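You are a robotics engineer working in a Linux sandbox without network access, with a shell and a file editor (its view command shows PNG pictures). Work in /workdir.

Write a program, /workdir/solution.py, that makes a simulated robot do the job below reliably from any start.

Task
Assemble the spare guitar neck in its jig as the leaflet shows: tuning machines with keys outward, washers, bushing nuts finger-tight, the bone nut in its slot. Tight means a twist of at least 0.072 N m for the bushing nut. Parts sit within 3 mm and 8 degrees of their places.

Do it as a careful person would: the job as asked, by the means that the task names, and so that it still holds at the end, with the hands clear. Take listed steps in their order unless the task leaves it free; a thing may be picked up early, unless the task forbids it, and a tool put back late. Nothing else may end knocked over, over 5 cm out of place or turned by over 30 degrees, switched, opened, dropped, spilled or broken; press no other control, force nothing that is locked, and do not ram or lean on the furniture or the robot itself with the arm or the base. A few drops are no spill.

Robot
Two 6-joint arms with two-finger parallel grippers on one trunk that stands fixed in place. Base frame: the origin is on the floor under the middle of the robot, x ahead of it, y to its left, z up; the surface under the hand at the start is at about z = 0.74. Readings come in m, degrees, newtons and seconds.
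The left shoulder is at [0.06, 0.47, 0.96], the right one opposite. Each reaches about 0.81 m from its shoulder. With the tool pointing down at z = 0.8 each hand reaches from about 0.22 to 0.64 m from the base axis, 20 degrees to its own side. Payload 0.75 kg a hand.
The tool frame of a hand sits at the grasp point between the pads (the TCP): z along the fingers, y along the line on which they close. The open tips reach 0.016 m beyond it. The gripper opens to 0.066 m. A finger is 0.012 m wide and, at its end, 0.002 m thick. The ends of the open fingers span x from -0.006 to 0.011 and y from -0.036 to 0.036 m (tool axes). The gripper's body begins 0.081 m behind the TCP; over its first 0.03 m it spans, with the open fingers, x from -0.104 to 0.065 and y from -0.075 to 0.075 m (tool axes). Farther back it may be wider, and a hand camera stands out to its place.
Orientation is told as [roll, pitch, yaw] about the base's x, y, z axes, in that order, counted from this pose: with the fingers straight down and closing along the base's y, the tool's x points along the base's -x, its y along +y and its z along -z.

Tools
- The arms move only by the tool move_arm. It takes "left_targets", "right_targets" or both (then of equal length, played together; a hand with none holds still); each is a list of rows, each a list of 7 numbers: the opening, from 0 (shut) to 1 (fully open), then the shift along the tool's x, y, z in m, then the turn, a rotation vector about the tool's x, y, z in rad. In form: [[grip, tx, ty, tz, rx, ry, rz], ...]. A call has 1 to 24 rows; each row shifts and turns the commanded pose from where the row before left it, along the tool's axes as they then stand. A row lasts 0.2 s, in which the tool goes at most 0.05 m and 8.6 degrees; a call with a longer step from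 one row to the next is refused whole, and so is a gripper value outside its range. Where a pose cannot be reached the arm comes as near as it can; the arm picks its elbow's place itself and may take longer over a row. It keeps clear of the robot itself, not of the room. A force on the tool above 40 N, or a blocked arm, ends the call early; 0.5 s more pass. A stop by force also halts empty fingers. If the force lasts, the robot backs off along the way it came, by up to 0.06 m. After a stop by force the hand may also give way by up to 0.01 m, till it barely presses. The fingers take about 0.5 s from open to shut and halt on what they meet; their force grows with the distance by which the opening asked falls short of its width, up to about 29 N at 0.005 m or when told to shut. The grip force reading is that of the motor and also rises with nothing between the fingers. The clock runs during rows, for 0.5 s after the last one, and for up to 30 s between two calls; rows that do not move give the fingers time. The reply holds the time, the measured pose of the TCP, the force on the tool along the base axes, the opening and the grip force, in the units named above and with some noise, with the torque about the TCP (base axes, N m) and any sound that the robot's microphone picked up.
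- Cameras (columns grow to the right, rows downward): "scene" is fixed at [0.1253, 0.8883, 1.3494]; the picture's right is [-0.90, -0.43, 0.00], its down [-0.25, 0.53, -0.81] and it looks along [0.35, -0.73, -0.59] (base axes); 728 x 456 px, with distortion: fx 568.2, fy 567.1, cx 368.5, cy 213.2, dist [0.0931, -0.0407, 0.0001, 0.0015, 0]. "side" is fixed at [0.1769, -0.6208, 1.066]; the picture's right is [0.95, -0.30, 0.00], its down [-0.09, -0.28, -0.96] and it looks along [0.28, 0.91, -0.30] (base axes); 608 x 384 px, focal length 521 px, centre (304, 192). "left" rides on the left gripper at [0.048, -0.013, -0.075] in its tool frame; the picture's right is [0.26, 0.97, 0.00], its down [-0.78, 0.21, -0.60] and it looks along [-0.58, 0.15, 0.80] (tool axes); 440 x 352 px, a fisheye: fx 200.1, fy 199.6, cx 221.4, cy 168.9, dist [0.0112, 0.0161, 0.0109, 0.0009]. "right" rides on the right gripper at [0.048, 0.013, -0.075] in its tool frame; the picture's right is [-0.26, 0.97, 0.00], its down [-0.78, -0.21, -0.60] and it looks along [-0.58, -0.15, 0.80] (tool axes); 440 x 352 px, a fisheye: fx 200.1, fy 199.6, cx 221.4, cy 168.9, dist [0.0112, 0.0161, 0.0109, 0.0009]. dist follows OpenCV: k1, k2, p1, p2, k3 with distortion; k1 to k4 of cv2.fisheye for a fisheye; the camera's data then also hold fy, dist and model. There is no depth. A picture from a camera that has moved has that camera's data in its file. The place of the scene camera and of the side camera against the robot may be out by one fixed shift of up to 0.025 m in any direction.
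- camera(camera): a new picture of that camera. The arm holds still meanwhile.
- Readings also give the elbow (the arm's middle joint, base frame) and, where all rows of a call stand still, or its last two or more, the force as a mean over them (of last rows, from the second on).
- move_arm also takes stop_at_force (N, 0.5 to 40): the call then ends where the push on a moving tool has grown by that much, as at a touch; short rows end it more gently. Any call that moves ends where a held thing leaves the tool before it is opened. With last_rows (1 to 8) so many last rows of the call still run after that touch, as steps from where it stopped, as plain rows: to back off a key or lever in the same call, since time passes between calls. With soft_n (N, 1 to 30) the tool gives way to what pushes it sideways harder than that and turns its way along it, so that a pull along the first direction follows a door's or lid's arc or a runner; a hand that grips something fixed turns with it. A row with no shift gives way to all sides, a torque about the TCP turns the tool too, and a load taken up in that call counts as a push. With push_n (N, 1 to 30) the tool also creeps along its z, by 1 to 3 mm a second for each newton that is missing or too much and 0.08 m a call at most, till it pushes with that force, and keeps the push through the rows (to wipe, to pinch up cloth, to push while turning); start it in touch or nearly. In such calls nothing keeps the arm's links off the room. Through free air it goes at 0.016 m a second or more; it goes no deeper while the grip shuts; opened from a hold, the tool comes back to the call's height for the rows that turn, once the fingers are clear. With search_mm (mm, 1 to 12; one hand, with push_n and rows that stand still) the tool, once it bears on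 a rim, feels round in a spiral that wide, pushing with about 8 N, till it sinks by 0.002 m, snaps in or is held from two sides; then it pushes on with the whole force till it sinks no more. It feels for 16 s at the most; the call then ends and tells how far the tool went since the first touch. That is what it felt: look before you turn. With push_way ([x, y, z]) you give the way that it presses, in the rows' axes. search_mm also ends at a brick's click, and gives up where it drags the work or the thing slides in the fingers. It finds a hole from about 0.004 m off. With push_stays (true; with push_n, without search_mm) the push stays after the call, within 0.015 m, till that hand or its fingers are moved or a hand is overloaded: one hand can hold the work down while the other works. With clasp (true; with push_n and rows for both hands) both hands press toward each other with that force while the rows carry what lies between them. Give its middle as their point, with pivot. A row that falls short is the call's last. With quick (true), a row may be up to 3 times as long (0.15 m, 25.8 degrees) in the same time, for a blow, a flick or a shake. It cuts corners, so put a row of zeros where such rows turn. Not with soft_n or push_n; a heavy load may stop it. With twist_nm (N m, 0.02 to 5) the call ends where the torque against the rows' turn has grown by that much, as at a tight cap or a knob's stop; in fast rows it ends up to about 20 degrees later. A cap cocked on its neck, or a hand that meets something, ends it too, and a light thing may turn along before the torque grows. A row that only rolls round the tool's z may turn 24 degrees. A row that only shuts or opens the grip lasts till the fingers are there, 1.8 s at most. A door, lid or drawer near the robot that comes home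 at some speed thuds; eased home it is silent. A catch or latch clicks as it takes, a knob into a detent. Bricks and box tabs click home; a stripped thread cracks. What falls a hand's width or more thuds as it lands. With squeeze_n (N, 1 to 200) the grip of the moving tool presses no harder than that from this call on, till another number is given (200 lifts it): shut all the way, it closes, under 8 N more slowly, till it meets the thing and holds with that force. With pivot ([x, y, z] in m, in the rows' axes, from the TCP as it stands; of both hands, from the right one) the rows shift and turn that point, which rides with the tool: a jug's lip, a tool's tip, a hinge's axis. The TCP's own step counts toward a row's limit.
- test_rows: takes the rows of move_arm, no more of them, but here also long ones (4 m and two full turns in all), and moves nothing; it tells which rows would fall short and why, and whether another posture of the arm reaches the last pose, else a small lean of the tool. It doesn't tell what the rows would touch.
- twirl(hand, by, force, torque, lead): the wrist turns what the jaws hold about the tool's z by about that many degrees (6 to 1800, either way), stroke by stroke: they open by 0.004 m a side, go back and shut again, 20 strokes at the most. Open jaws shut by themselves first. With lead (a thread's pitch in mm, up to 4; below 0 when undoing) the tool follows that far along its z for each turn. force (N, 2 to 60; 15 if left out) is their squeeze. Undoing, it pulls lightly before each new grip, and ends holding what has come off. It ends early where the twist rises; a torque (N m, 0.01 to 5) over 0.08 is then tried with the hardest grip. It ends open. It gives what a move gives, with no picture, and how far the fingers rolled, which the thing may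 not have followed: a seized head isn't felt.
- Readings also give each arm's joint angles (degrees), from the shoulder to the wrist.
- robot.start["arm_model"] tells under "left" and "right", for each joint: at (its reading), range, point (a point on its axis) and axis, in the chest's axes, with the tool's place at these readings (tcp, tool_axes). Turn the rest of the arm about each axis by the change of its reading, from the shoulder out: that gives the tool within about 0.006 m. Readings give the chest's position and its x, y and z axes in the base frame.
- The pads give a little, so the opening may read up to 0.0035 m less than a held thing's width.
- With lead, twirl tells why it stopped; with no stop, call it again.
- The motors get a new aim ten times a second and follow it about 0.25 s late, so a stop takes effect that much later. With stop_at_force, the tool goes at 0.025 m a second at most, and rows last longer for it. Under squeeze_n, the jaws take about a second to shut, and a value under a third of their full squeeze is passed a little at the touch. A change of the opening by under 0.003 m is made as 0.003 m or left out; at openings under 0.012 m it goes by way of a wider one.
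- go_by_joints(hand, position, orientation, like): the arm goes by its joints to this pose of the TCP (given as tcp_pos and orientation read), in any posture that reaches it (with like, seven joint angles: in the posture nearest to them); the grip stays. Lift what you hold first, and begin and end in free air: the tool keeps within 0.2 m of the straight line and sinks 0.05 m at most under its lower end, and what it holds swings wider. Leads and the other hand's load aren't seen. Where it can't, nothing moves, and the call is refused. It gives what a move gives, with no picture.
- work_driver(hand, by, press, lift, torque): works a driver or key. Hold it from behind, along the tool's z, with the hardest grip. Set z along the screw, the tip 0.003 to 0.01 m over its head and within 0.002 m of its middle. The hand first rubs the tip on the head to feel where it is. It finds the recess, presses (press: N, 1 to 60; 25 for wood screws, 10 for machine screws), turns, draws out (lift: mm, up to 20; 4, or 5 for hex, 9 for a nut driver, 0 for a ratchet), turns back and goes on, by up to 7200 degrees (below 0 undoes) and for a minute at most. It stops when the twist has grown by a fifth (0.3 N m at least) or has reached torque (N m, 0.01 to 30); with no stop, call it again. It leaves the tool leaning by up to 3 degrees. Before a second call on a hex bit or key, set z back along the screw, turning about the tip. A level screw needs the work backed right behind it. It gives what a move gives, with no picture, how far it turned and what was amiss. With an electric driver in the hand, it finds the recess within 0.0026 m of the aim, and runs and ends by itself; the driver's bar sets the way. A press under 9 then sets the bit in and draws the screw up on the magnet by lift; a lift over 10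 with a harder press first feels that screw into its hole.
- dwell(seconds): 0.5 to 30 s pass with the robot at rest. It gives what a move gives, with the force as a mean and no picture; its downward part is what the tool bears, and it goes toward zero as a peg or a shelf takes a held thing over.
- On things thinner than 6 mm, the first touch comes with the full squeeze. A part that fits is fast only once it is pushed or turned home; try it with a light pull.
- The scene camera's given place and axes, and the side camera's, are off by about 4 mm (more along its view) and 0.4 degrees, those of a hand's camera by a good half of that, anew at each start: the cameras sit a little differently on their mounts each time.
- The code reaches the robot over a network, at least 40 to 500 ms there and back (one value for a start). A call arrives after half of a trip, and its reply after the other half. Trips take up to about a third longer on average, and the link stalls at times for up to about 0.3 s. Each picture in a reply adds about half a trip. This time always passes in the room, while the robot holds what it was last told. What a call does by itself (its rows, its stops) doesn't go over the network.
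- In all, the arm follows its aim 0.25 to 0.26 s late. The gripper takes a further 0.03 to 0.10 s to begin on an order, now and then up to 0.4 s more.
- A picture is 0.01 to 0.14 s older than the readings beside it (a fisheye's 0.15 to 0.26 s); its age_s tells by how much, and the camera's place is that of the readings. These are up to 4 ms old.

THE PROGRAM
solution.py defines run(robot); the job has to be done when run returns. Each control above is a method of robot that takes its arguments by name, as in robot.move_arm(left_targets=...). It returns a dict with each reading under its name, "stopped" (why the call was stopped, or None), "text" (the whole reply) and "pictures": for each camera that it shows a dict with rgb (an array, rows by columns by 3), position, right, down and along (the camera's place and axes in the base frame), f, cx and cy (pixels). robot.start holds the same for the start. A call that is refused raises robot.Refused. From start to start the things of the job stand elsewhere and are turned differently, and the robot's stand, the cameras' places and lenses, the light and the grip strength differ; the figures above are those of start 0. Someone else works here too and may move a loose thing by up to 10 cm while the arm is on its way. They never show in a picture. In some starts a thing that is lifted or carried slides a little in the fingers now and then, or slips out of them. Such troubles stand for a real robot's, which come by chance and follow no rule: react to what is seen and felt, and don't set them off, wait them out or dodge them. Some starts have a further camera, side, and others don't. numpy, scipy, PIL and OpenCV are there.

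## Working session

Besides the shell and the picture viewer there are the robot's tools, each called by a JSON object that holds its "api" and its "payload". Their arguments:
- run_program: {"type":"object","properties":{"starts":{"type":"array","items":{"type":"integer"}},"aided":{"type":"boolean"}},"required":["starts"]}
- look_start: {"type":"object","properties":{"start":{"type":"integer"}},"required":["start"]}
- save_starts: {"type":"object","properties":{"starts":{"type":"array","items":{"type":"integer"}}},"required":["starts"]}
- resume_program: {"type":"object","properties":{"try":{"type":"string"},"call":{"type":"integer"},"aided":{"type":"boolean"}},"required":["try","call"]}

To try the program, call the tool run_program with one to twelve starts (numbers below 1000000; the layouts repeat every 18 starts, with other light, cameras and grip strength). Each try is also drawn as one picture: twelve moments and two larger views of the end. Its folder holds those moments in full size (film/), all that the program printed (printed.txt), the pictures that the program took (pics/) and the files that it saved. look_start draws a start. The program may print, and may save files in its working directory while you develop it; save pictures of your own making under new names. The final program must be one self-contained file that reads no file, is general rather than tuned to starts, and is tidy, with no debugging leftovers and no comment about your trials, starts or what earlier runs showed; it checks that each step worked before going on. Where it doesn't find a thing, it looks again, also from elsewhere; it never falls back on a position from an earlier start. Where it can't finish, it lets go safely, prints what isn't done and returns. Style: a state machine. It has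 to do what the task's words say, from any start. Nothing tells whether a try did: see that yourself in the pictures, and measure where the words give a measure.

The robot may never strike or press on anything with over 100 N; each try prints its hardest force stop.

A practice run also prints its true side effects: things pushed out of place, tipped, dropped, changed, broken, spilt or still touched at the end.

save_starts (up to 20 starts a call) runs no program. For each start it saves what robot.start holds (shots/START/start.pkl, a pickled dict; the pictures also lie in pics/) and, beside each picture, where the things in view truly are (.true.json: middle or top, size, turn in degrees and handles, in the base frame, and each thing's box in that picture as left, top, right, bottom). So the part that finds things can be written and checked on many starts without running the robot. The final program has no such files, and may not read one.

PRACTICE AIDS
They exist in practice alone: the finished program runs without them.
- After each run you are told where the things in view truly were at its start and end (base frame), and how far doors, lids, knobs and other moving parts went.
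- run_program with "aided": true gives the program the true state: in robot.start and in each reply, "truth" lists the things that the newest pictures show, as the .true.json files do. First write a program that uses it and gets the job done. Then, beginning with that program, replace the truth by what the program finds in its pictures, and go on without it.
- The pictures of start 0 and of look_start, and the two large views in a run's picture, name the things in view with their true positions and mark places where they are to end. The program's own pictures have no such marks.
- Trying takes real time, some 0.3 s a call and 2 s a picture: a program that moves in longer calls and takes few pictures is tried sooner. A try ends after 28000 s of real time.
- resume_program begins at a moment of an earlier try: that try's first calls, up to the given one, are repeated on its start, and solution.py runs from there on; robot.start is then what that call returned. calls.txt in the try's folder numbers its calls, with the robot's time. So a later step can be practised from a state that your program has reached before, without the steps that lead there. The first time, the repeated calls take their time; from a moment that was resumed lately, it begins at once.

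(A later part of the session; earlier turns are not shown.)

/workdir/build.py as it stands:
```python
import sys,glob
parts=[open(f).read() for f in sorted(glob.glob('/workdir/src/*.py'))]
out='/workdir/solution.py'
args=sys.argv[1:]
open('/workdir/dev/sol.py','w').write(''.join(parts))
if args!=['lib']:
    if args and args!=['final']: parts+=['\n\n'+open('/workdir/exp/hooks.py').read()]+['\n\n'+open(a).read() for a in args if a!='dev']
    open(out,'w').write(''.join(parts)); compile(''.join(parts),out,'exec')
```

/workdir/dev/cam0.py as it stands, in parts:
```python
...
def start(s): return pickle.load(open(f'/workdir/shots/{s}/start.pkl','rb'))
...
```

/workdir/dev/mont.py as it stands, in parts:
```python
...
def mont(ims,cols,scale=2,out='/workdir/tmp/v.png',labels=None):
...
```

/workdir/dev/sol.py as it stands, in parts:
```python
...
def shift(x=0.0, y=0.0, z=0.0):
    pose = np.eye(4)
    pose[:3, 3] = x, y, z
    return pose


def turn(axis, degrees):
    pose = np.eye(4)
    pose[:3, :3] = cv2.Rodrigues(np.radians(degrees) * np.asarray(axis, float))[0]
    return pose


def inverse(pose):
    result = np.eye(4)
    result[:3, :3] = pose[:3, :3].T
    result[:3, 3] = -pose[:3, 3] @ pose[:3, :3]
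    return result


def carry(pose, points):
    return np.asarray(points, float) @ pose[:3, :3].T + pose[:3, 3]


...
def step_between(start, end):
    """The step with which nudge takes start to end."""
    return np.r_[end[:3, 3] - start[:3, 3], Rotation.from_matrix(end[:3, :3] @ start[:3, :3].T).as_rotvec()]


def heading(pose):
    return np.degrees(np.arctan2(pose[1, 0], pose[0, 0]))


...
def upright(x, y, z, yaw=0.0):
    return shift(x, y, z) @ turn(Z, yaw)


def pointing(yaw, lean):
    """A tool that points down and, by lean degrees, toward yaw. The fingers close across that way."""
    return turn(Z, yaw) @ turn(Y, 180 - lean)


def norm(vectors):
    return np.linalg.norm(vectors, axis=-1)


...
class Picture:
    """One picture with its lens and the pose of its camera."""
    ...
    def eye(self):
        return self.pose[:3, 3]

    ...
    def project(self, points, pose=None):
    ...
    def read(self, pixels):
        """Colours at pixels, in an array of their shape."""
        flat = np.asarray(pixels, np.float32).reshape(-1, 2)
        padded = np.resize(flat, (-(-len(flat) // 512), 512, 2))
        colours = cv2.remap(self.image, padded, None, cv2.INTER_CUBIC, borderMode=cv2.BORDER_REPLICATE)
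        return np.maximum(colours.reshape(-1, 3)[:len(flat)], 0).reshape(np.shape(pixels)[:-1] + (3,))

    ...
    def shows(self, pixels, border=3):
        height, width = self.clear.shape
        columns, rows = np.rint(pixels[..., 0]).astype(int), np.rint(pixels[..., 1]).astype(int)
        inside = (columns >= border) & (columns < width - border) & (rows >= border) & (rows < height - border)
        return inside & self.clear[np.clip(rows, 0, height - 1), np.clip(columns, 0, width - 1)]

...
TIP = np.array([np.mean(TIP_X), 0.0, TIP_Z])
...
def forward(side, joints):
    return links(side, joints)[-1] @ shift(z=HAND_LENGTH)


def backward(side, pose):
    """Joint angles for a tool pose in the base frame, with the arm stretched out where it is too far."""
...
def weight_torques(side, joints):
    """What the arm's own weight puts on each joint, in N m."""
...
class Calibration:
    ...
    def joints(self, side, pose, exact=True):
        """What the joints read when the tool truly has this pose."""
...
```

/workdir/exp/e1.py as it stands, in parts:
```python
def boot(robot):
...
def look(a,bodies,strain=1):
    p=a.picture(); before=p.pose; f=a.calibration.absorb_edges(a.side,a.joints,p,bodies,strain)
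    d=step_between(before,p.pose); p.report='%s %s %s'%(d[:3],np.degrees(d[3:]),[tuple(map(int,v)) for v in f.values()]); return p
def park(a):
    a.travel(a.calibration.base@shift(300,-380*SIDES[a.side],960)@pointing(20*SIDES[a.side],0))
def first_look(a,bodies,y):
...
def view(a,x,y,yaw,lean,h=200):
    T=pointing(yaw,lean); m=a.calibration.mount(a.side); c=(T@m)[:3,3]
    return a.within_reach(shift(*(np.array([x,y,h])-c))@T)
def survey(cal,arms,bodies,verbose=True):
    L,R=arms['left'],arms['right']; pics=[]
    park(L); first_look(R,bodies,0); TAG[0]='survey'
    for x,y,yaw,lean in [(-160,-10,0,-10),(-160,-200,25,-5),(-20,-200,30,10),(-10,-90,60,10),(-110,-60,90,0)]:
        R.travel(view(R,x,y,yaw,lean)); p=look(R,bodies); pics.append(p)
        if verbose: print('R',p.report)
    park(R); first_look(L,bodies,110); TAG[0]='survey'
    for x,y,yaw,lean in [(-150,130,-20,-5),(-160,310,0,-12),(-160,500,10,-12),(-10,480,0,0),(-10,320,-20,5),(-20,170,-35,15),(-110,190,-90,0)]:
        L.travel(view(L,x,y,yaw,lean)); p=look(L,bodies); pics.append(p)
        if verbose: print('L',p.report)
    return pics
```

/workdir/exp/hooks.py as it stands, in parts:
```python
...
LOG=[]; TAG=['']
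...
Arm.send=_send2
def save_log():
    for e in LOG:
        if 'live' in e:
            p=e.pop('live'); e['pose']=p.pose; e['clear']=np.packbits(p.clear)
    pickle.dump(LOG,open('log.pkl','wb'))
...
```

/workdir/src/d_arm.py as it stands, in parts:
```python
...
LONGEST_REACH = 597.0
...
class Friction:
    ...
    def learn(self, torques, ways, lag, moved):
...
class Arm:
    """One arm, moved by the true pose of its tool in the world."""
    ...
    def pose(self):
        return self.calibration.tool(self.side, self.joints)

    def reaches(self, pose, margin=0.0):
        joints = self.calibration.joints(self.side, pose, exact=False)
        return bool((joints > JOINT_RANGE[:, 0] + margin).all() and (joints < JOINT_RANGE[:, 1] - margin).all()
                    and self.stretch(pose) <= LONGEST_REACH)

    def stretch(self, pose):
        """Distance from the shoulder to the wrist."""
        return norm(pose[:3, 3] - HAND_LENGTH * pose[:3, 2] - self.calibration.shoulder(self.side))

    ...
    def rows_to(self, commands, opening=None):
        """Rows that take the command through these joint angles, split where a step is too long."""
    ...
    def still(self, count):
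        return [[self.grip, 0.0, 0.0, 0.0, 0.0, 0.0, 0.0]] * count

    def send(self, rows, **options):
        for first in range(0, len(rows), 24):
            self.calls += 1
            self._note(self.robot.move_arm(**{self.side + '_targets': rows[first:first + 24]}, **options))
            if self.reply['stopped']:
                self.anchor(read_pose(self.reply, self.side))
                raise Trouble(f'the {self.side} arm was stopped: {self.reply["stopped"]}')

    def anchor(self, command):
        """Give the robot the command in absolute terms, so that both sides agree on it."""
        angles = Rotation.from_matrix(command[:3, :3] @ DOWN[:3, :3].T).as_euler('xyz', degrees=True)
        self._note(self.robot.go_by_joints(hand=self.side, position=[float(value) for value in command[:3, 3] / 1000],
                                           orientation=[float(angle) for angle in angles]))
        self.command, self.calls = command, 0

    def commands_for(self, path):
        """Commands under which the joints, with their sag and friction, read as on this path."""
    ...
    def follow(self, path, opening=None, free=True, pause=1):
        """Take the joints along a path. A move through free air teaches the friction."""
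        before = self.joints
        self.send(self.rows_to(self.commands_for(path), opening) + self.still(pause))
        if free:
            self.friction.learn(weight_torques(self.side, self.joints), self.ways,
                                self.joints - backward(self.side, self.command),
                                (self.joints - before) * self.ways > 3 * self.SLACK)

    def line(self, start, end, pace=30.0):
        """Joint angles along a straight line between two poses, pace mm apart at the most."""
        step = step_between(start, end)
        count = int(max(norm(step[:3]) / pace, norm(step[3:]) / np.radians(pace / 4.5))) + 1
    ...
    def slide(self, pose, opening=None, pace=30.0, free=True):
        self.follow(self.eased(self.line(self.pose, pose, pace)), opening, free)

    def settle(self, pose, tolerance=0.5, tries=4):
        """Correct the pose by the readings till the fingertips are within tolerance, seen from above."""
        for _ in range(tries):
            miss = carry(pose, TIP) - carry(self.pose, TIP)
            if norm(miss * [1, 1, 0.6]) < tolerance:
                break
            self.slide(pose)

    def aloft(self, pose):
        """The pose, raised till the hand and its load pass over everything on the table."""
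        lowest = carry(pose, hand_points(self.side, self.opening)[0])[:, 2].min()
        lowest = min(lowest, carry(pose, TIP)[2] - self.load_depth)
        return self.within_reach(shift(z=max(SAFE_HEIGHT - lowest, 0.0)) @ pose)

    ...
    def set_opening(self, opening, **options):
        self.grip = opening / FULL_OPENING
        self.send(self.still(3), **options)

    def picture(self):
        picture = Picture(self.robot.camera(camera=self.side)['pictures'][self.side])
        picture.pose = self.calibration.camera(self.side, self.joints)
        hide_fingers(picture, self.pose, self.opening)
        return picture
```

View /workdir/start0/pics/000_scene.png

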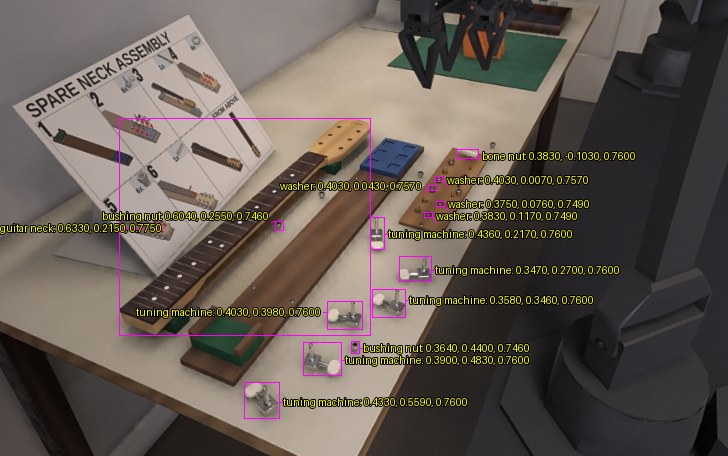

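```bash
cd /workdir; ls dev tmp shots runs; cat dev/mont.py dev/cam0.py; ls shots/0 shots/0/pics; python3 -c "
import json
d=json.load(open('shots/0/pics/000_scene.true.json'))
print(type(d)); 
for t in (d if isinstance(d,list) else d['things']): print(t)
"
```

```text
dev:
ba.py
base0.py
base1.py
cam0.py
kfit.py
kin0.py
mont.py
plot.py
sol.py
trk0.py

runs:
002_start0
004_start0
005_start0
005_start20
006_start0
006_start20
007_start0
008_start0
008_start13
008_start23
009_start0
010_start0

shots:
0
1
10
1013
11
12
13
14
15
16
17
18
2
23
29
3
36
4
41
5
6
7
8
9

tmp:
ba.pkl
f1.py
f2.py
f3.py
left.png
m0.png
m1.png
m1.py
m2.png
m2.py
m3.py
m4.py
right.png
scene.png
side.png
t1.py
t2.py
v.png
v2.png
v3.png
import sys,cv2,numpy as np
def mont(ims,cols,scale=2,out='/workdir/tmp/v.png',labels=None):
    ims=[cv2.imread(i) if isinstance(i,str) else i for i in ims]
    ims=[cv2.resize(i,None,fx=scale,fy=scale,interpolation=cv2.INTER_CUBIC) if scale!=1 else i.copy() for i in ims]
    ims=[cv2.cvtColor(i,cv2.COLOR_GRAY2BGR) if i.ndim==2 else i for i in ims]
    h=max(i.shape[0] for i in ims); w=max(i.shape[1] for i in ims)
    rows=(len(ims)+cols-1)//cols
    M=np.zeros((rows*h,cols*w,3),np.uint8)
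    for k,i in enumerate(ims):
        if labels: cv2.putText(i,str(labels[k]),(3,14),0,0.5,(0,255,255),1)
        M[k//cols*h:k//cols*h+i.shape[0],k%cols*w:k%cols*w+i.shape[1]]=i
    cv2.imwrite(out,M)
if __name__=='__main__':
    fs=sys.argv[3:]
    mont(fs,int(sys.argv[1]),float(sys.argv[2]),labels=[f.split('/')[-1] for f in fs])
import numpy as np, cv2, pickle, json, glob
class Cam:
    def __init__(s,p):
        s.t=np.array(p['position'],float); R=np.array([p['right'],p['down'],p['along']],float).T
        u,_,v=np.linalg.svd(R); s.R=u@v
        s.f=p['f']; s.fy=p.get('fy',p['f']); s.cx=p['cx']; s.cy=p['cy']; s.d=np.array(p.get('dist',[0,0,0,0,0.]),float); s.fish=p.get('model')=='fisheye'
        s.img=p['rgb'][...,::-1].copy()
    def proj(s,P,R=None,t=None):
        R=s.R if R is None else R; t=s.t if t is None else t
        X=(np.asarray(P,float)-t)@R
        x,y,z=X[...,0],X[...,1],X[...,2]
        if s.fish:
            r=np.hypot(x,y)+1e-12; th=np.arctan2(r,z); t2=th*th; k=s.d
            sc=th*(1+t2*(k[0]+t2*(k[1]+t2*(k[2]+t2*k[3]))))/r
            return np.stack([s.f*x*sc+s.cx,s.fy*y*sc+s.cy],-1)
        x=x/z;y=y/z;r2=x*x+y*y;k1,k2,p1,p2,k3=s.d
        g=1+r2*(k1+r2*(k2+r2*k3))
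        return np.stack([s.f*(x*g+2*p1*x*y+p2*(r2+2*x*x))+s.cx,s.fy*(y*g+p1*(r2+2*y*y)+2*p2*x*y)+s.cy],-1)
    def ray(s,uv):
        uv=np.asarray(uv,float); x=(uv[...,0]-s.cx)/s.f; y=(uv[...,1]-s.cy)/s.fy
        if s.fish:
            rd=np.hypot(x,y)+1e-12; th=rd.copy(); k=s.d
            for i in range(12):
                t2=th*th; th=rd/(1+t2*(k[0]+t2*(k[1]+t2*(k[2]+t2*k[3]))))
            d=np.stack([np.sin(th)*x/rd,np.sin(th)*y/rd,np.cos(th)],-1)
        else:
            xx,yy=x.copy(),y.copy();k1,k2,p1,p2,k3=s.d
            for i in range(12):
                r2=xx*xx+yy*yy; g=1+r2*(k1+r2*(k2+r2*k3)); xx,yy=(x-2*p1*xx*yy-p2*(r2+2*xx*xx))/g,(y-p1*(r2+2*yy*yy)-2*p2*xx*yy)/g
            d=np.stack([xx,yy,np.ones_like(xx)],-1); d/=np.linalg.norm(d,axis=-1,keepdims=True)
        return d@s.R.T
    def hit(s,uv,z):
        d=s.ray(uv); return s.t+d*((z-s.t[2])/d[...,2])[...,None]
    def ortho(s,x0,x1,y0,y1,z,res=0.0005,grid=0):
        # rows: x increasing downwards, cols: y increasing to the right
        X,Y=np.meshgrid(np.arange(x0,x1,res),np.arange(y0,y1,res),indexing='ij')
        uv=s.proj(np.stack([X,Y,np.full_like(X,z)],-1)).astype(np.float32)
        o=cv2.remap(s.img,uv[...,0],uv[...,1],cv2.INTER_CUBIC)
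        if grid:
            for x in np.arange(np.ceil(x0/grid)*grid,x1,grid):
                r=int(round((x-x0)/res)); o[r:r+1,::4]=(0,0,255); cv2.putText(o,'%.0f'%(x*1000),(0,r),0,0.4,(0,255,255))
            for y in np.arange(np.ceil(y0/grid)*grid,y1,grid):
                c=int(round((y-y0)/res)); o[::4,c:c+1]=(0,0,255); cv2.putText(o,'%.0f'%(y*1000),(c,10),0,0.4,(0,255,255))
        return o
def start(s): return pickle.load(open(f'/workdir/shots/{s}/start.pkl','rb'))
def truth(s,c='scene'): return json.load(open(f'/workdir/shots/{s}/pics/000_{c}.true.json'))['things']
shots/0:
pics
start.pkl

shots/0/pics:
000_left.json
000_left.png
000_left.true.json
000_right.json
000_right.png
000_right.true.json
000_scene.json
000_scene.png
000_scene.true.json
000_side.json
000_side.png
000_side.true.json
<class 'dict'>
{'name': 'guitar neck', 'centre': [0.633, 0.215, 0.775], 'size': [0.661, 0.078, 0.025], 'yaw': -90.0, 'tilt': 0, 'foot_top_z': [0.762, 0.787], 'box': [119, 118, 370, 335]}
{'name': 'tuning machine', 'centre': [0.39, 0.483, 0.76], 'size': [0.022, 0.048, 0.041], 'yaw': 97.0, 'tilt': 0, 'foot_top_z': [0.74, 0.781], 'box': [303, 342, 341, 375]}
{'name': 'washer', 'centre': [0.383, 0.117, 0.749], 'size': [0.016, 0.016, 0.002], 'yaw': -96.0, 'tilt': 0, 'foot_top_z': [0.748, 0.75], 'box': [424, 212, 432, 217]}
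{'name': 'tuning machine', 'centre': [0.358, 0.346, 0.76], 'size': [0.022, 0.048, 0.041], 'yaw': -98.0, 'tilt': 0, 'foot_top_z': [0.74, 0.781], 'box': [372, 289, 405, 317]}
{'name': 'washer', 'centre': [0.375, 0.076, 0.749], 'size': [0.016, 0.016, 0.002], 'yaw': -71.0, 'tilt': 0, 'foot_top_z': [0.748, 0.75], 'box': [436, 201, 444, 206]}
{'name': 'tuning machine', 'centre': [0.436, 0.217, 0.76], 'size': [0.022, 0.048, 0.041], 'yaw': 27.0, 'tilt': 0, 'foot_top_z': [0.74, 0.781], 'box': [370, 217, 384, 249]}
{'name': 'washer', 'centre': [0.403, 0.043, 0.757], 'size': [0.016, 0.016, 0.002], 'yaw': -90.0, 'tilt': 0, 'foot_top_z': [0.756, 0.758], 'box': [428, 185, 437, 190]}
{'name': 'tuning machine', 'centre': [0.403, 0.398, 0.76], 'size': [0.022, 0.048, 0.041], 'yaw': -80.0, 'tilt': 0, 'foot_top_z': [0.74, 0.781], 'box': [327, 301, 362, 329]}
{'name': 'washer', 'centre': [0.403, 0.007, 0.757], 'size': [0.016, 0.016, 0.002], 'yaw': -90.0, 'tilt': 0, 'foot_top_z': [0.756, 0.758], 'box': [435, 176, 443, 181]}
{'name': 'tuning machine', 'centre': [0.433, 0.559, 0.76], 'size': [0.022, 0.048, 0.041], 'yaw': -110.0, 'tilt': 0, 'foot_top_z': [0.74, 0.781], 'box': [244, 382, 279, 418]}
{'name': 'washer', 'centre': [0.363, -0.029, 0.749], 'size': [0.016, 0.016, 0.002], 'yaw': -91.0, 'tilt': 0, 'foot_top_z': [0.748, 0.75]}
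{'name': 'tuning machine', 'centre': [0.347, 0.27, 0.76], 'size': [0.022, 0.048, 0.041], 'yaw': -62.0, 'tilt': 0, 'foot_top_z': [0.74, 0.781], 'box': [399, 256, 431, 281]}
{'name': 'washer', 'centre': [0.403, -0.065, 0.757], 'size': [0.016, 0.016, 0.002], 'yaw': -90.0, 'tilt': 0, 'foot_top_z': [0.756, 0.758]}
{'name': 'bone nut', 'centre': [0.383, -0.103, 0.76], 'size': [0.005, 0.042, 0.01], 'yaw': -90.0, 'tilt': 0, 'foot_top_z': [0.755, 0.764], 'box': [456, 149, 478, 158]}
{'name': 'bushing nut', 'centre': [0.364, 0.44, 0.746], 'size': [0.013, 0.011, 0.012], 'yaw': 124.0, 'tilt': 0, 'foot_top_z': [0.74, 0.752], 'box': [351, 341, 359, 353]}
{'name': 'bushing nut', 'centre': [0.604, 0.255, 0.746], 'size': [0.013, 0.011, 0.012], 'yaw': -33.0, 'tilt': 0, 'foot_top_z': [0.74, 0.752], 'box': [275, 221, 283, 230]}
```

```bash
cd /workdir; cat > dev/logs.py <<'E'
import pickle,sys,numpy as np,cv2
sys.path.insert(0,'/workdir/dev')
from sol import *
from mont import mont
np.set_printoptions(precision=2,suppress=True,linewidth=200)
def load(run): return pickle.load(open(f'/workdir/runs/{run}/log.pkl','rb'))
def pics(log,tag=None):
    out=[]
    for e in log:
        if e['kind']=='camera' and 'pose' in e and (tag is None or e['tag'].startswith(tag)):
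            p=Picture(e['data']); p.pose=e['pose']; p.clear=np.unpackbits(e['clear'])[:p.clear.size].reshape(p.clear.shape)>0
            p.e=e; p.tag=e['tag']; p.side=e['side']; out.append(p)
    return out
def bgr(p): return np.ascontiguousarray(p.image[...,::-1].astype(np.uint8))
def crop(p,point,half=40,scale=6,marks=(),color=(0,0,255)):
    c=p.project(np.array(point,float)); M=np.array([[scale,0,scale*(half-c[0])],[0,scale,scale*(half-c[1])]])
    im=cv2.warpAffine(bgr(p),M,(int(2*half*scale),)*2,flags=cv2.INTER_CUBIC)
    for poly in marks:
        q=(p.project(np.array(poly,float))-c+half)*scale
        cv2.polylines(im,[np.rint(q*16).astype(np.int32)],False,color,1,cv2.LINE_AA,4)
    return im
def ortho(p,x0,x1,y0,y1,z,res=0.5):
    g=np.stack(np.meshgrid(np.arange(x0,x1,res),np.arange(y0,y1,res),[z],indexing='ij'),-1)[:,:,0]
    return np.clip(p.read(p.project(g))[...,::-1],0,255).astype(np.uint8).copy()
E
python3 build.py lib; python3 -c "
import sys; sys.path.insert(0,'dev')
from logs import *
P=pics(load('008_start23'),'survey'); print(len(P))
mont([bgr(p) for p in P],4,1,labels=range(12))
"
```

```text
12
```

View /workdir/tmp/v.png

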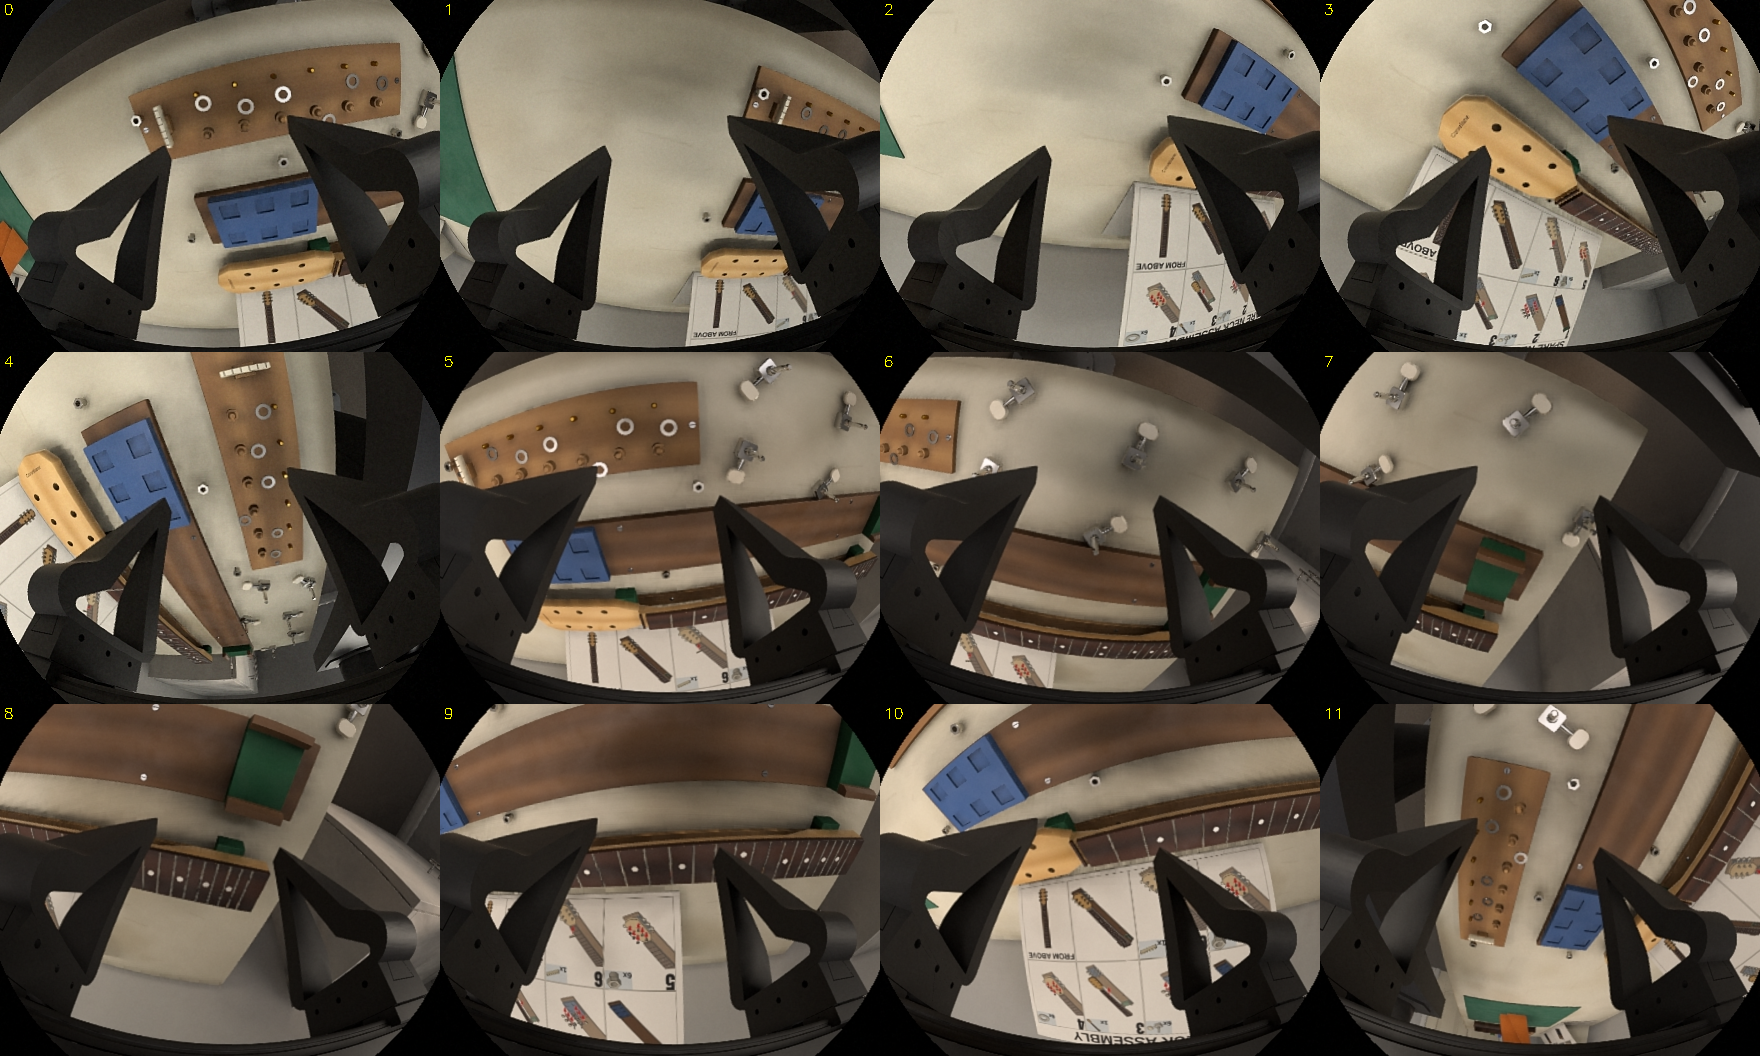

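```bash
cd /workdir; ls runs/007_start0/pics | head -80 | grep png | tr '\n' ' '; python3 dev/mont.py 6 0.6 $(ls runs/007_start0/pics/*.png | head -48)
```

```text
000_left.png 000_right.png 000_scene.png 000_side.png 012_right.png 014_right.png 017_right.png 019_right.png 022_right.png 024_right.png 027_right.png 032_right.png 035_right.png 037_right.png 040_right.png 042_right.png 044_right.png 047_right.png 050_right.png 053_right.png 055_right.png 057_right.png 061_left.png 064_left.png 068_left.png 072_left.png 076_left.png 078_left.png 081_left.png 083_left.png 086_left.png 088_left.png 091_left.png 093_left.png 096_left.png 098_left.png 100_left.png 103_left.png 105_left.png 109_left.png 
```

View /workdir/tmp/v.png

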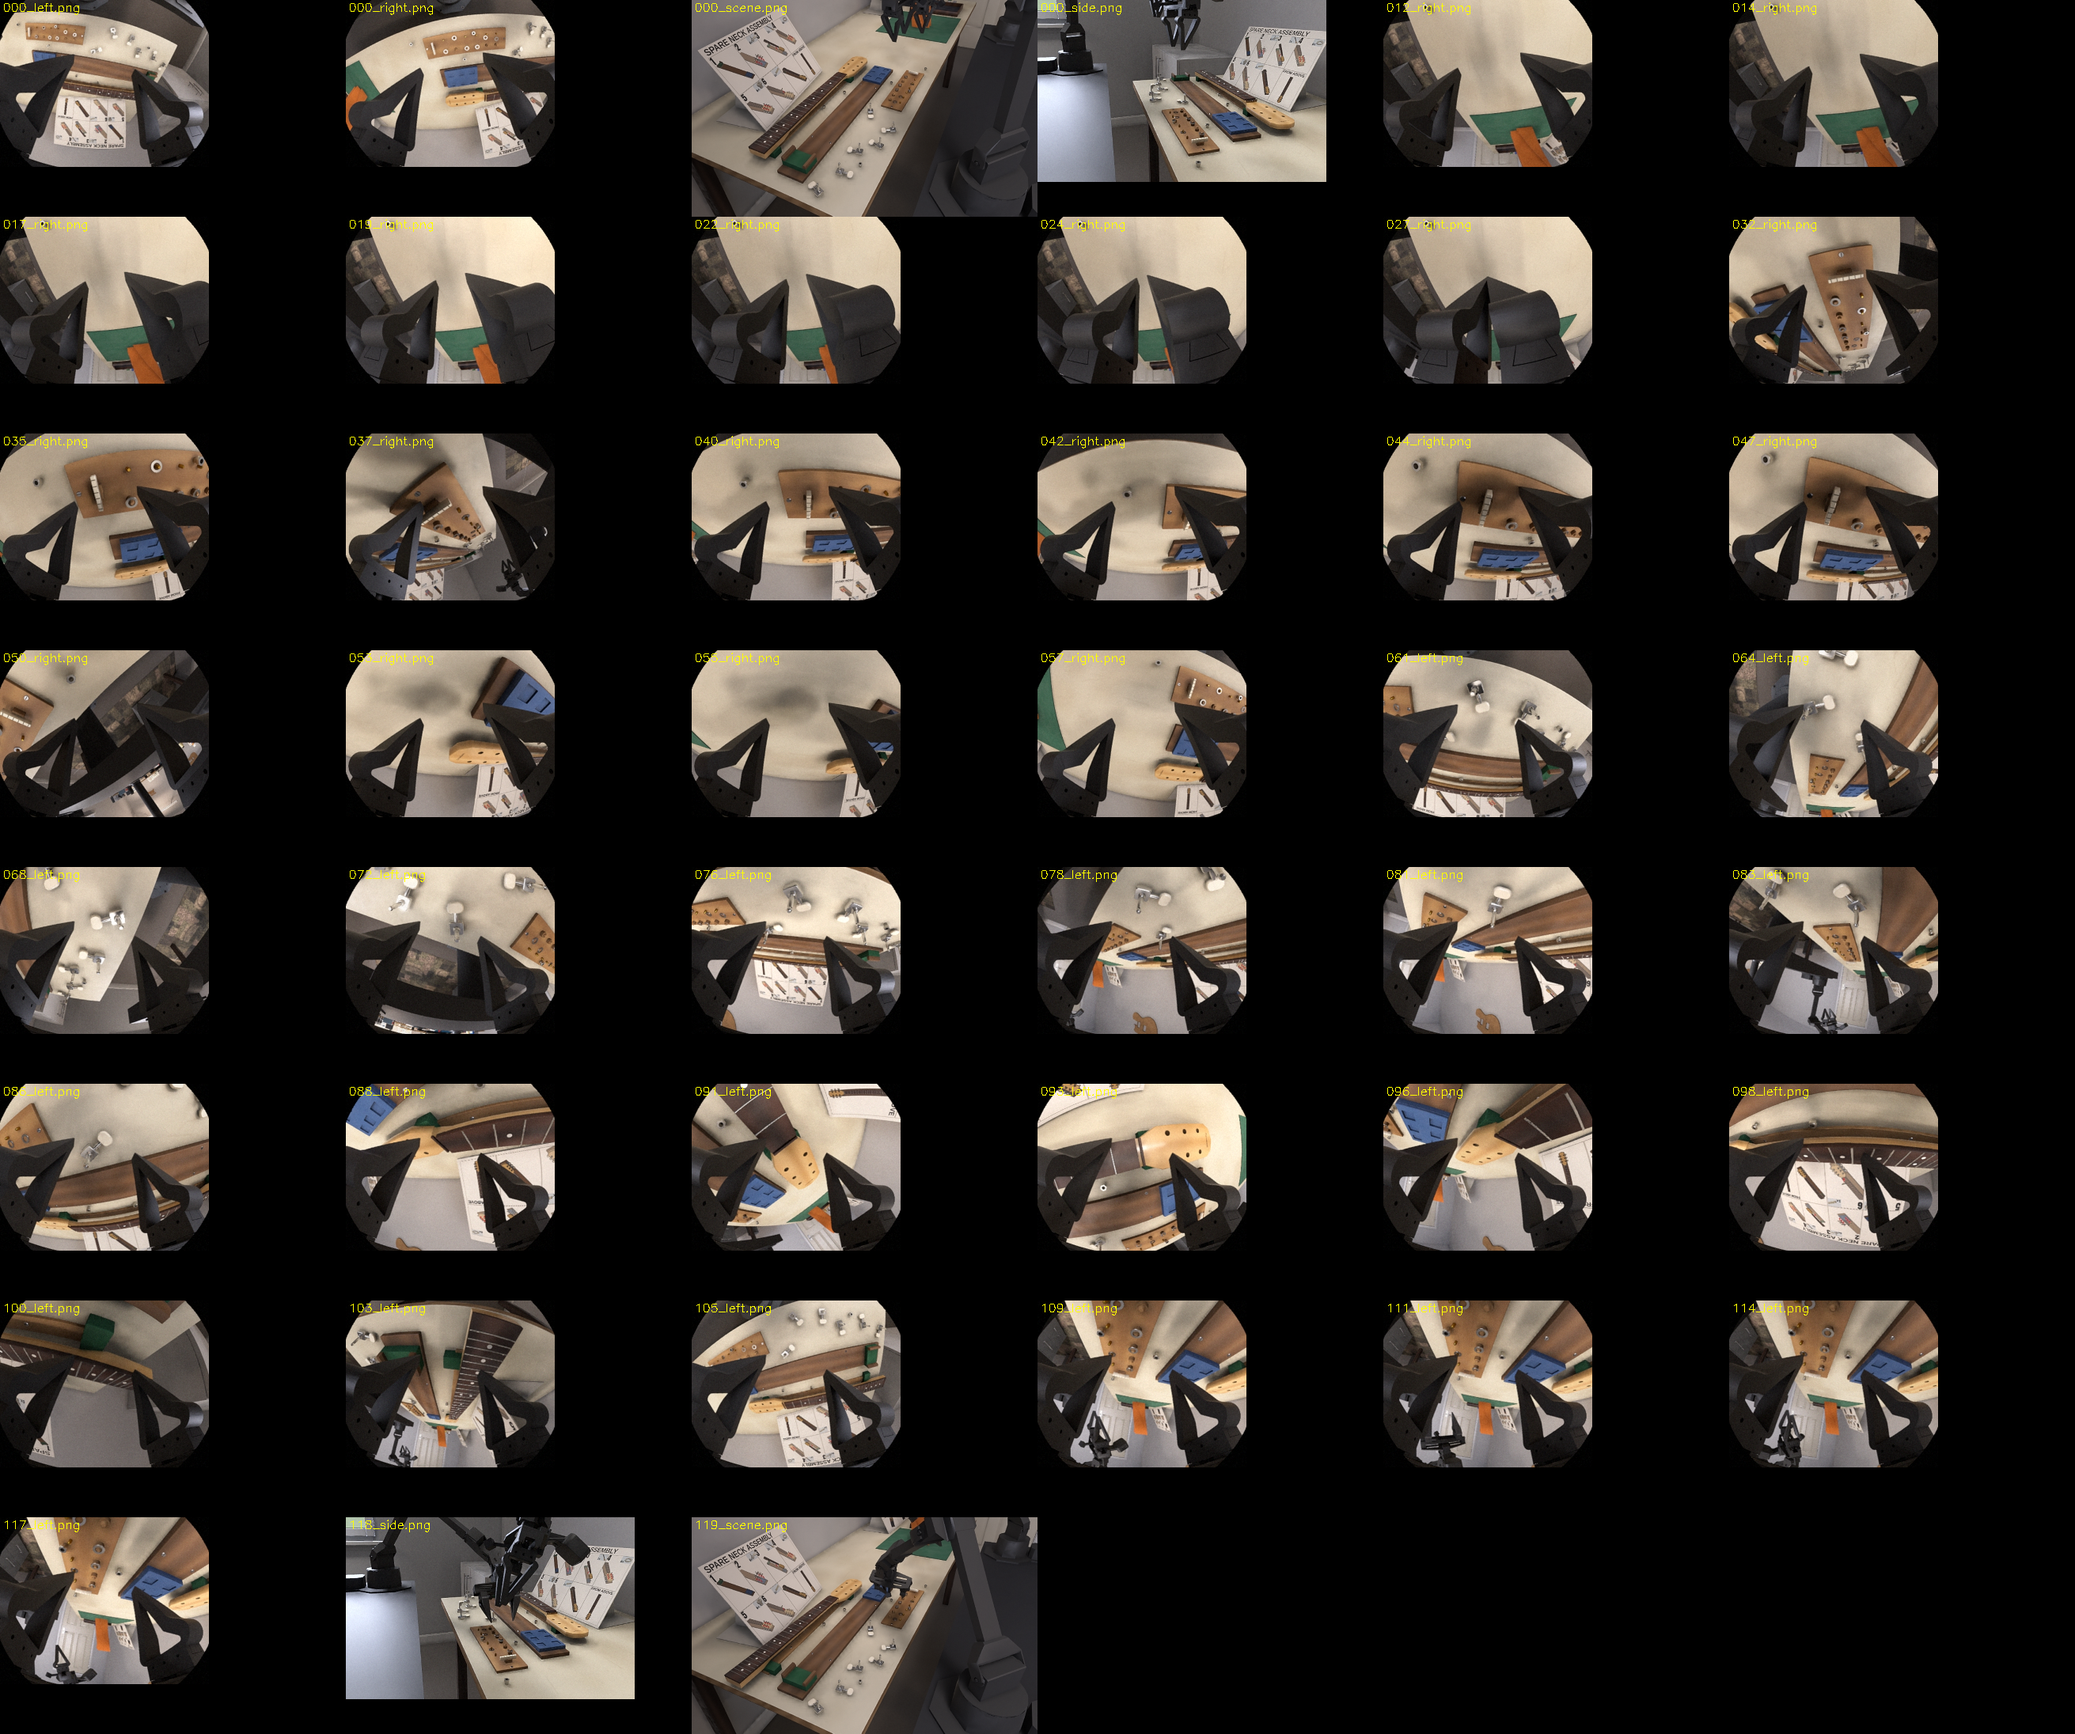

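```bash
cd /workdir; cat >> dev/logs.py <<'E'
def true_world(log):
    """function that takes a truth entry to its pose in the world"""
    t=[t for t in log[0]['reply']['truth'] if t['name']=='guitar neck'][0]
    o=np.array(t['centre'])*1000-[115.9,240.25,35]; o[2]=740
    return lambda t: upright(*(np.array(t['centre'])*1000-o),t['yaw'])
def patch(p,T,x0,x1,y0,y1,z,res=0.2):
    g=np.stack(np.meshgrid(np.arange(x0,x1,res),np.arange(y0,y1,res),[z],indexing='ij'),-1)[:,:,0]
    return np.clip(p.read(p.project(carry(T,g)))[...,::-1],0,255).astype(np.uint8).copy()
E
cat > tmp/t.py <<'E'
import sys; sys.path.insert(0,'dev')
from logs import *
ims=[];lab=[]
for run in ['008_start0','008_start13']:
  log=load(run); P=pics(log,'survey'); W=true_world(log)
  for t in log[0]['reply']['truth']:
    if t['name']=='tuning machine':
        T=W(t); T[2,3]=0
        ok=[p for p in P if p.shows(p.project(T[:3,3]+[0,0,8])) ]
        p=min(ok,key=lambda p:norm(p.eye-T[:3,3]))
        im=patch(p,T,-20,20,-35,35,10.4); im[::25,::5]=(0,0,255); im[::5,::25]=(0,0,255)
        ims.append(im); lab.append(str(carry(inverse(T),p.eye).round()))
mont(ims,4,1,labels=lab)
E
python3 tmp/t.py
```

```text
(no output)
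```

View /workdir/tmp/v.png

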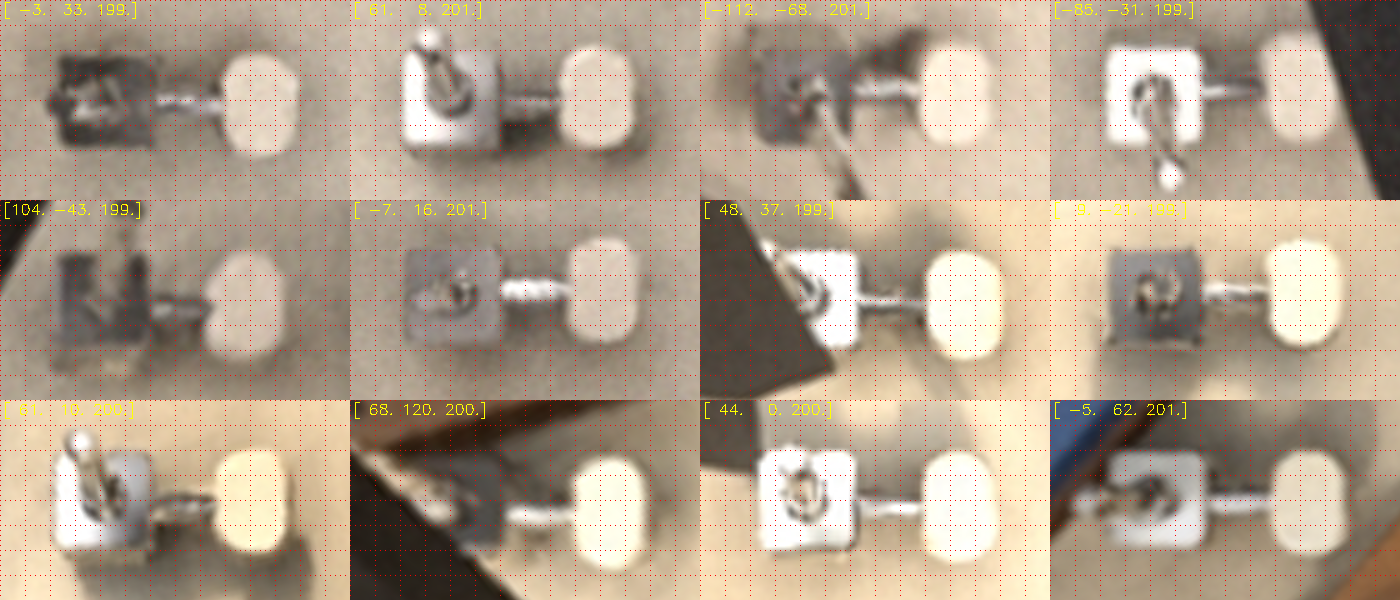

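```bash
cd /workdir; python3 - <<'E'
import re
s=open('src/d_arm.py').read()
old=s[s.index("    def settle("):s.index("    def aloft(")]
new='''    def standoff(self, pose, height):
        """A pose above this one from which every joint has to move, as then they come to rest most alike."""
        goal, tip = self.calibration.joints(self.side, pose, exact=False), carry(pose, TIP)
        best = (-np.inf, None)
        for way in itertools.product((-1, 0, 1), repeat=3):
            above = shift(*tip + height * Z) @ turn(np.array(way), 1.5) @ shift(*-tip) @ pose
            travel = np.abs(self.calibration.joints(self.side, above, exact=False) - goal) / self.RAMP
            score = min(travel.min(), 1.5) - 0.05 * norm(way) - max(self.stretch(above) - LONGEST_REACH, 0)
            best = max(best, (score, above), key=lambda entry: entry[0])
        return best[1]

    def glide(self, pose):
        """A short move through free air, which the robot makes in one smooth sweep."""
        before = self.joints
        self.anchor(forward(self.side, self.commands_for([self.calibration.joints(self.side, pose)])[0]))
        self._learn(before)

    def land(self, pose, tolerance=0.7, height=10.0, tries=3):
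        """Come down on a pose from above, anew till the readings put the fingertips within tolerance."""
        for _ in range(tries):
            self.glide(self.standoff(pose, height))
            self.glide(pose)
            miss = carry(self.pose, TIP) - carry(pose, TIP)
            if norm(miss * [1, 1, 0.5]) < tolerance:
                break
        return miss

'''
s=s.replace(old,new)
s=s.replace('''        if free:
            self.friction.learn(weight_torques(self.side, self.joints), self.ways,
                                self.joints - backward(self.side, self.command),
                                (self.joints - before) * self.ways > 3 * self.SLACK)
''','''        if free:
            self._learn(before)

    def _learn(self, before):
        self.friction.learn(weight_torques(self.side, self.joints), self.ways,
                            self.joints - backward(self.side, self.command),
                            (self.joints - before) * self.ways > 3 * self.SLACK)
''')
s=s.replace('''orientation=[float(angle) for angle in angles]))''','''orientation=[float(angle) for angle in angles],
                                           like=self.reply[self.side + '_joint angles']))''')
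open('src/d_arm.py','w').write(s)
h=open('exp/hooks.py').read()
h+='''
import sys as _sys, types as _types, io as _io
def _register():
    m=_types.ModuleType('sol'); m.__dict__.update(globals()); _sys.modules['sol']=m
    for v in list(globals().values()):
        if isinstance(v,type) and v.__module__ in(__name__,'builtins') and v.__name__ in globals() and v not in(int,float,str):
            try: v.__module__='sol'
            except TypeError: pass
def checkpoint(robot,state,name=''):
    _register()
    class P(pickle.Pickler):
        def persistent_id(s,o): return 'robot' if o is robot else None
    with open('state_%d.pkl'%robot.n,'wb') as f: P(f).dump((state,robot.n,robot.origin))
    print('== checkpoint',name,'call',robot.n,'t=%.0f'%robot.clock)
def restore(robot,path):
    _register()
    class U(pickle.Unpickler):
        def persistent_load(s,p): return robot
    state,robot.n,robot.origin=U(open(path,'rb')).load(); return state
def true_things(robot,name):
    if robot.origin is None:
        t=[t for t in robot.start['truth'] if t['name']=='guitar neck'][0]
        robot.origin=np.round((np.array(t['centre'])*1000-[633,215,0])/50)*50+[517.1,-25.25,0]; robot.origin[2]=740
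    return [dict(t,pose=upright(*(np.array(t['centre'])*1000-robot.origin),t['yaw'])) for t in robot.truth if t['name']==name]
'''
h=h.replace("s.n=0;","s.n=0; s.origin=None;")
h=h.replace('''def save_log():''','''_anchor=Arm.anchor
def _anchor2(self,c):
    _anchor(self,c); LOG[-1].update(side=self.side,command=self.command,joints=self.joints,ways=self.ways.copy(),pose=self.pose)
Arm.anchor=_anchor2
def save_log():''')
open('exp/hooks.py','w').write(h)
E
sed -i 's/first_look(L,bodies,110)/first_look(L,bodies,60)/' exp/e1.py
cat > exp/m1.py <<'E'
def short_survey(cal,arms,bodies):
    L,R=arms['left'],arms['right']
    park(L); first_look(R,bodies,0); TAG[0]='survey'
    for x,y,yaw,lean in [(-160,-10,0,-10),(-20,-160,30,10),(-10,-90,60,10),(-110,-60,90,0)]:
        R.travel(view(R,x,y,yaw,lean)); p=look(R,bodies)
    park(R); first_look(L,bodies,40); TAG[0]='survey'
    for x,y,yaw,lean in [(-150,130,-20,-5),(-160,310,0,-12),(-10,480,0,0),(-20,170,-35,15),(-110,190,-90,0)]:
        L.travel(view(L,x,y,yaw,lean)); p=look(L,bodies)
def true_machines(robot):
    out=[]
    for t in true_things(robot,'tuning machine'):
        T=t['pose']@turn(Z,90)@shift(-14.2,0,0); T[2,3]=t['foot_top_z'][0]*1000-740; out.append((T,t['tilt']))
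    return out
def at_tip(point,orient): return shift(*point)@orient@shift(*-TIP)
def force(a): return np.array(a.reply[a.side+'_ft_force'])
def experiment(robot):
    cal,arms,bodies=boot(robot); L=arms['left']
    M=true_machines(robot)
    short_survey(cal,arms,bodies); checkpoint(robot,(cal,arms,bodies),'surveyed')
    print([ (m[0][:2,3],round(heading(m[0]))) for m in M])
    lean=16
    cands=[]
    for T,_ in M:
        G=at_tip([0,0,7],pointing(180,lean))
        if L.reaches(T@G,0.1) and T[1,3]>230: cands.append((L.stretch(T@G),T,G))
    _,T,G=min(cands,key=lambda c:c[0])
    TAG[0]='pick'
    L.travel(shift(z=45)@T@G,opening=34); p=look(L,bodies); print('look',p.report)
    L.slide(shift(z=10)@T@G); print('miss',L.land(T@G)); L.picture()
    L.set_opening(0); print('grip',L.opening,L.grip_force,force(L)); L.picture()
    held=inverse(L.pose)@T; print('held',carry(inverse(T),carry(L.pose,TIP)))
    L.slide(shift(z=40)@L.pose); L.picture(); print('grip',L.opening,L.grip_force)
    goal=upright(-23,40,19,180); A=goal@inverse(held)
    TAG[0]='above'; L.load_depth=10
    L.travel(shift(z=30)@A); p=look(L,bodies); print('look',p.report)
    L.slide(shift(z=12)@A); p=look(L,bodies); print('look',p.report)
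    checkpoint(robot,(cal,arms,bodies,held),'above')
    for k in range(4):
        TAG[0]='ins%d'%k
        print('land',L.land(shift(z=5)@A),force(L))
        for i in range(3):
            L.send(L.rows_to([backward('left',shift(z=-3.5)@L.command)])+L.still(1)); H=inverse(goal)@L.pose@held
            print('  down',H[:3,3],np.degrees(step_between(np.eye(4),H)[3:]),force(L))
        p=look(L,bodies,3); H=inverse(goal)@L.pose@held
        print('  seen',H[:3,3],p.report,[(m[0][:3,3],round(heading(m[0])),m[1]) for m in true_machines(robot) if norm(m[0][:2,3]-goal[:2,3])<20])
        L.ways[:]=0; L.slide(shift(z=15)@A,free=False); look(L,bodies)
E
python3 build.py exp/e1.py exp/m1.py
```

```text
(no output)
```

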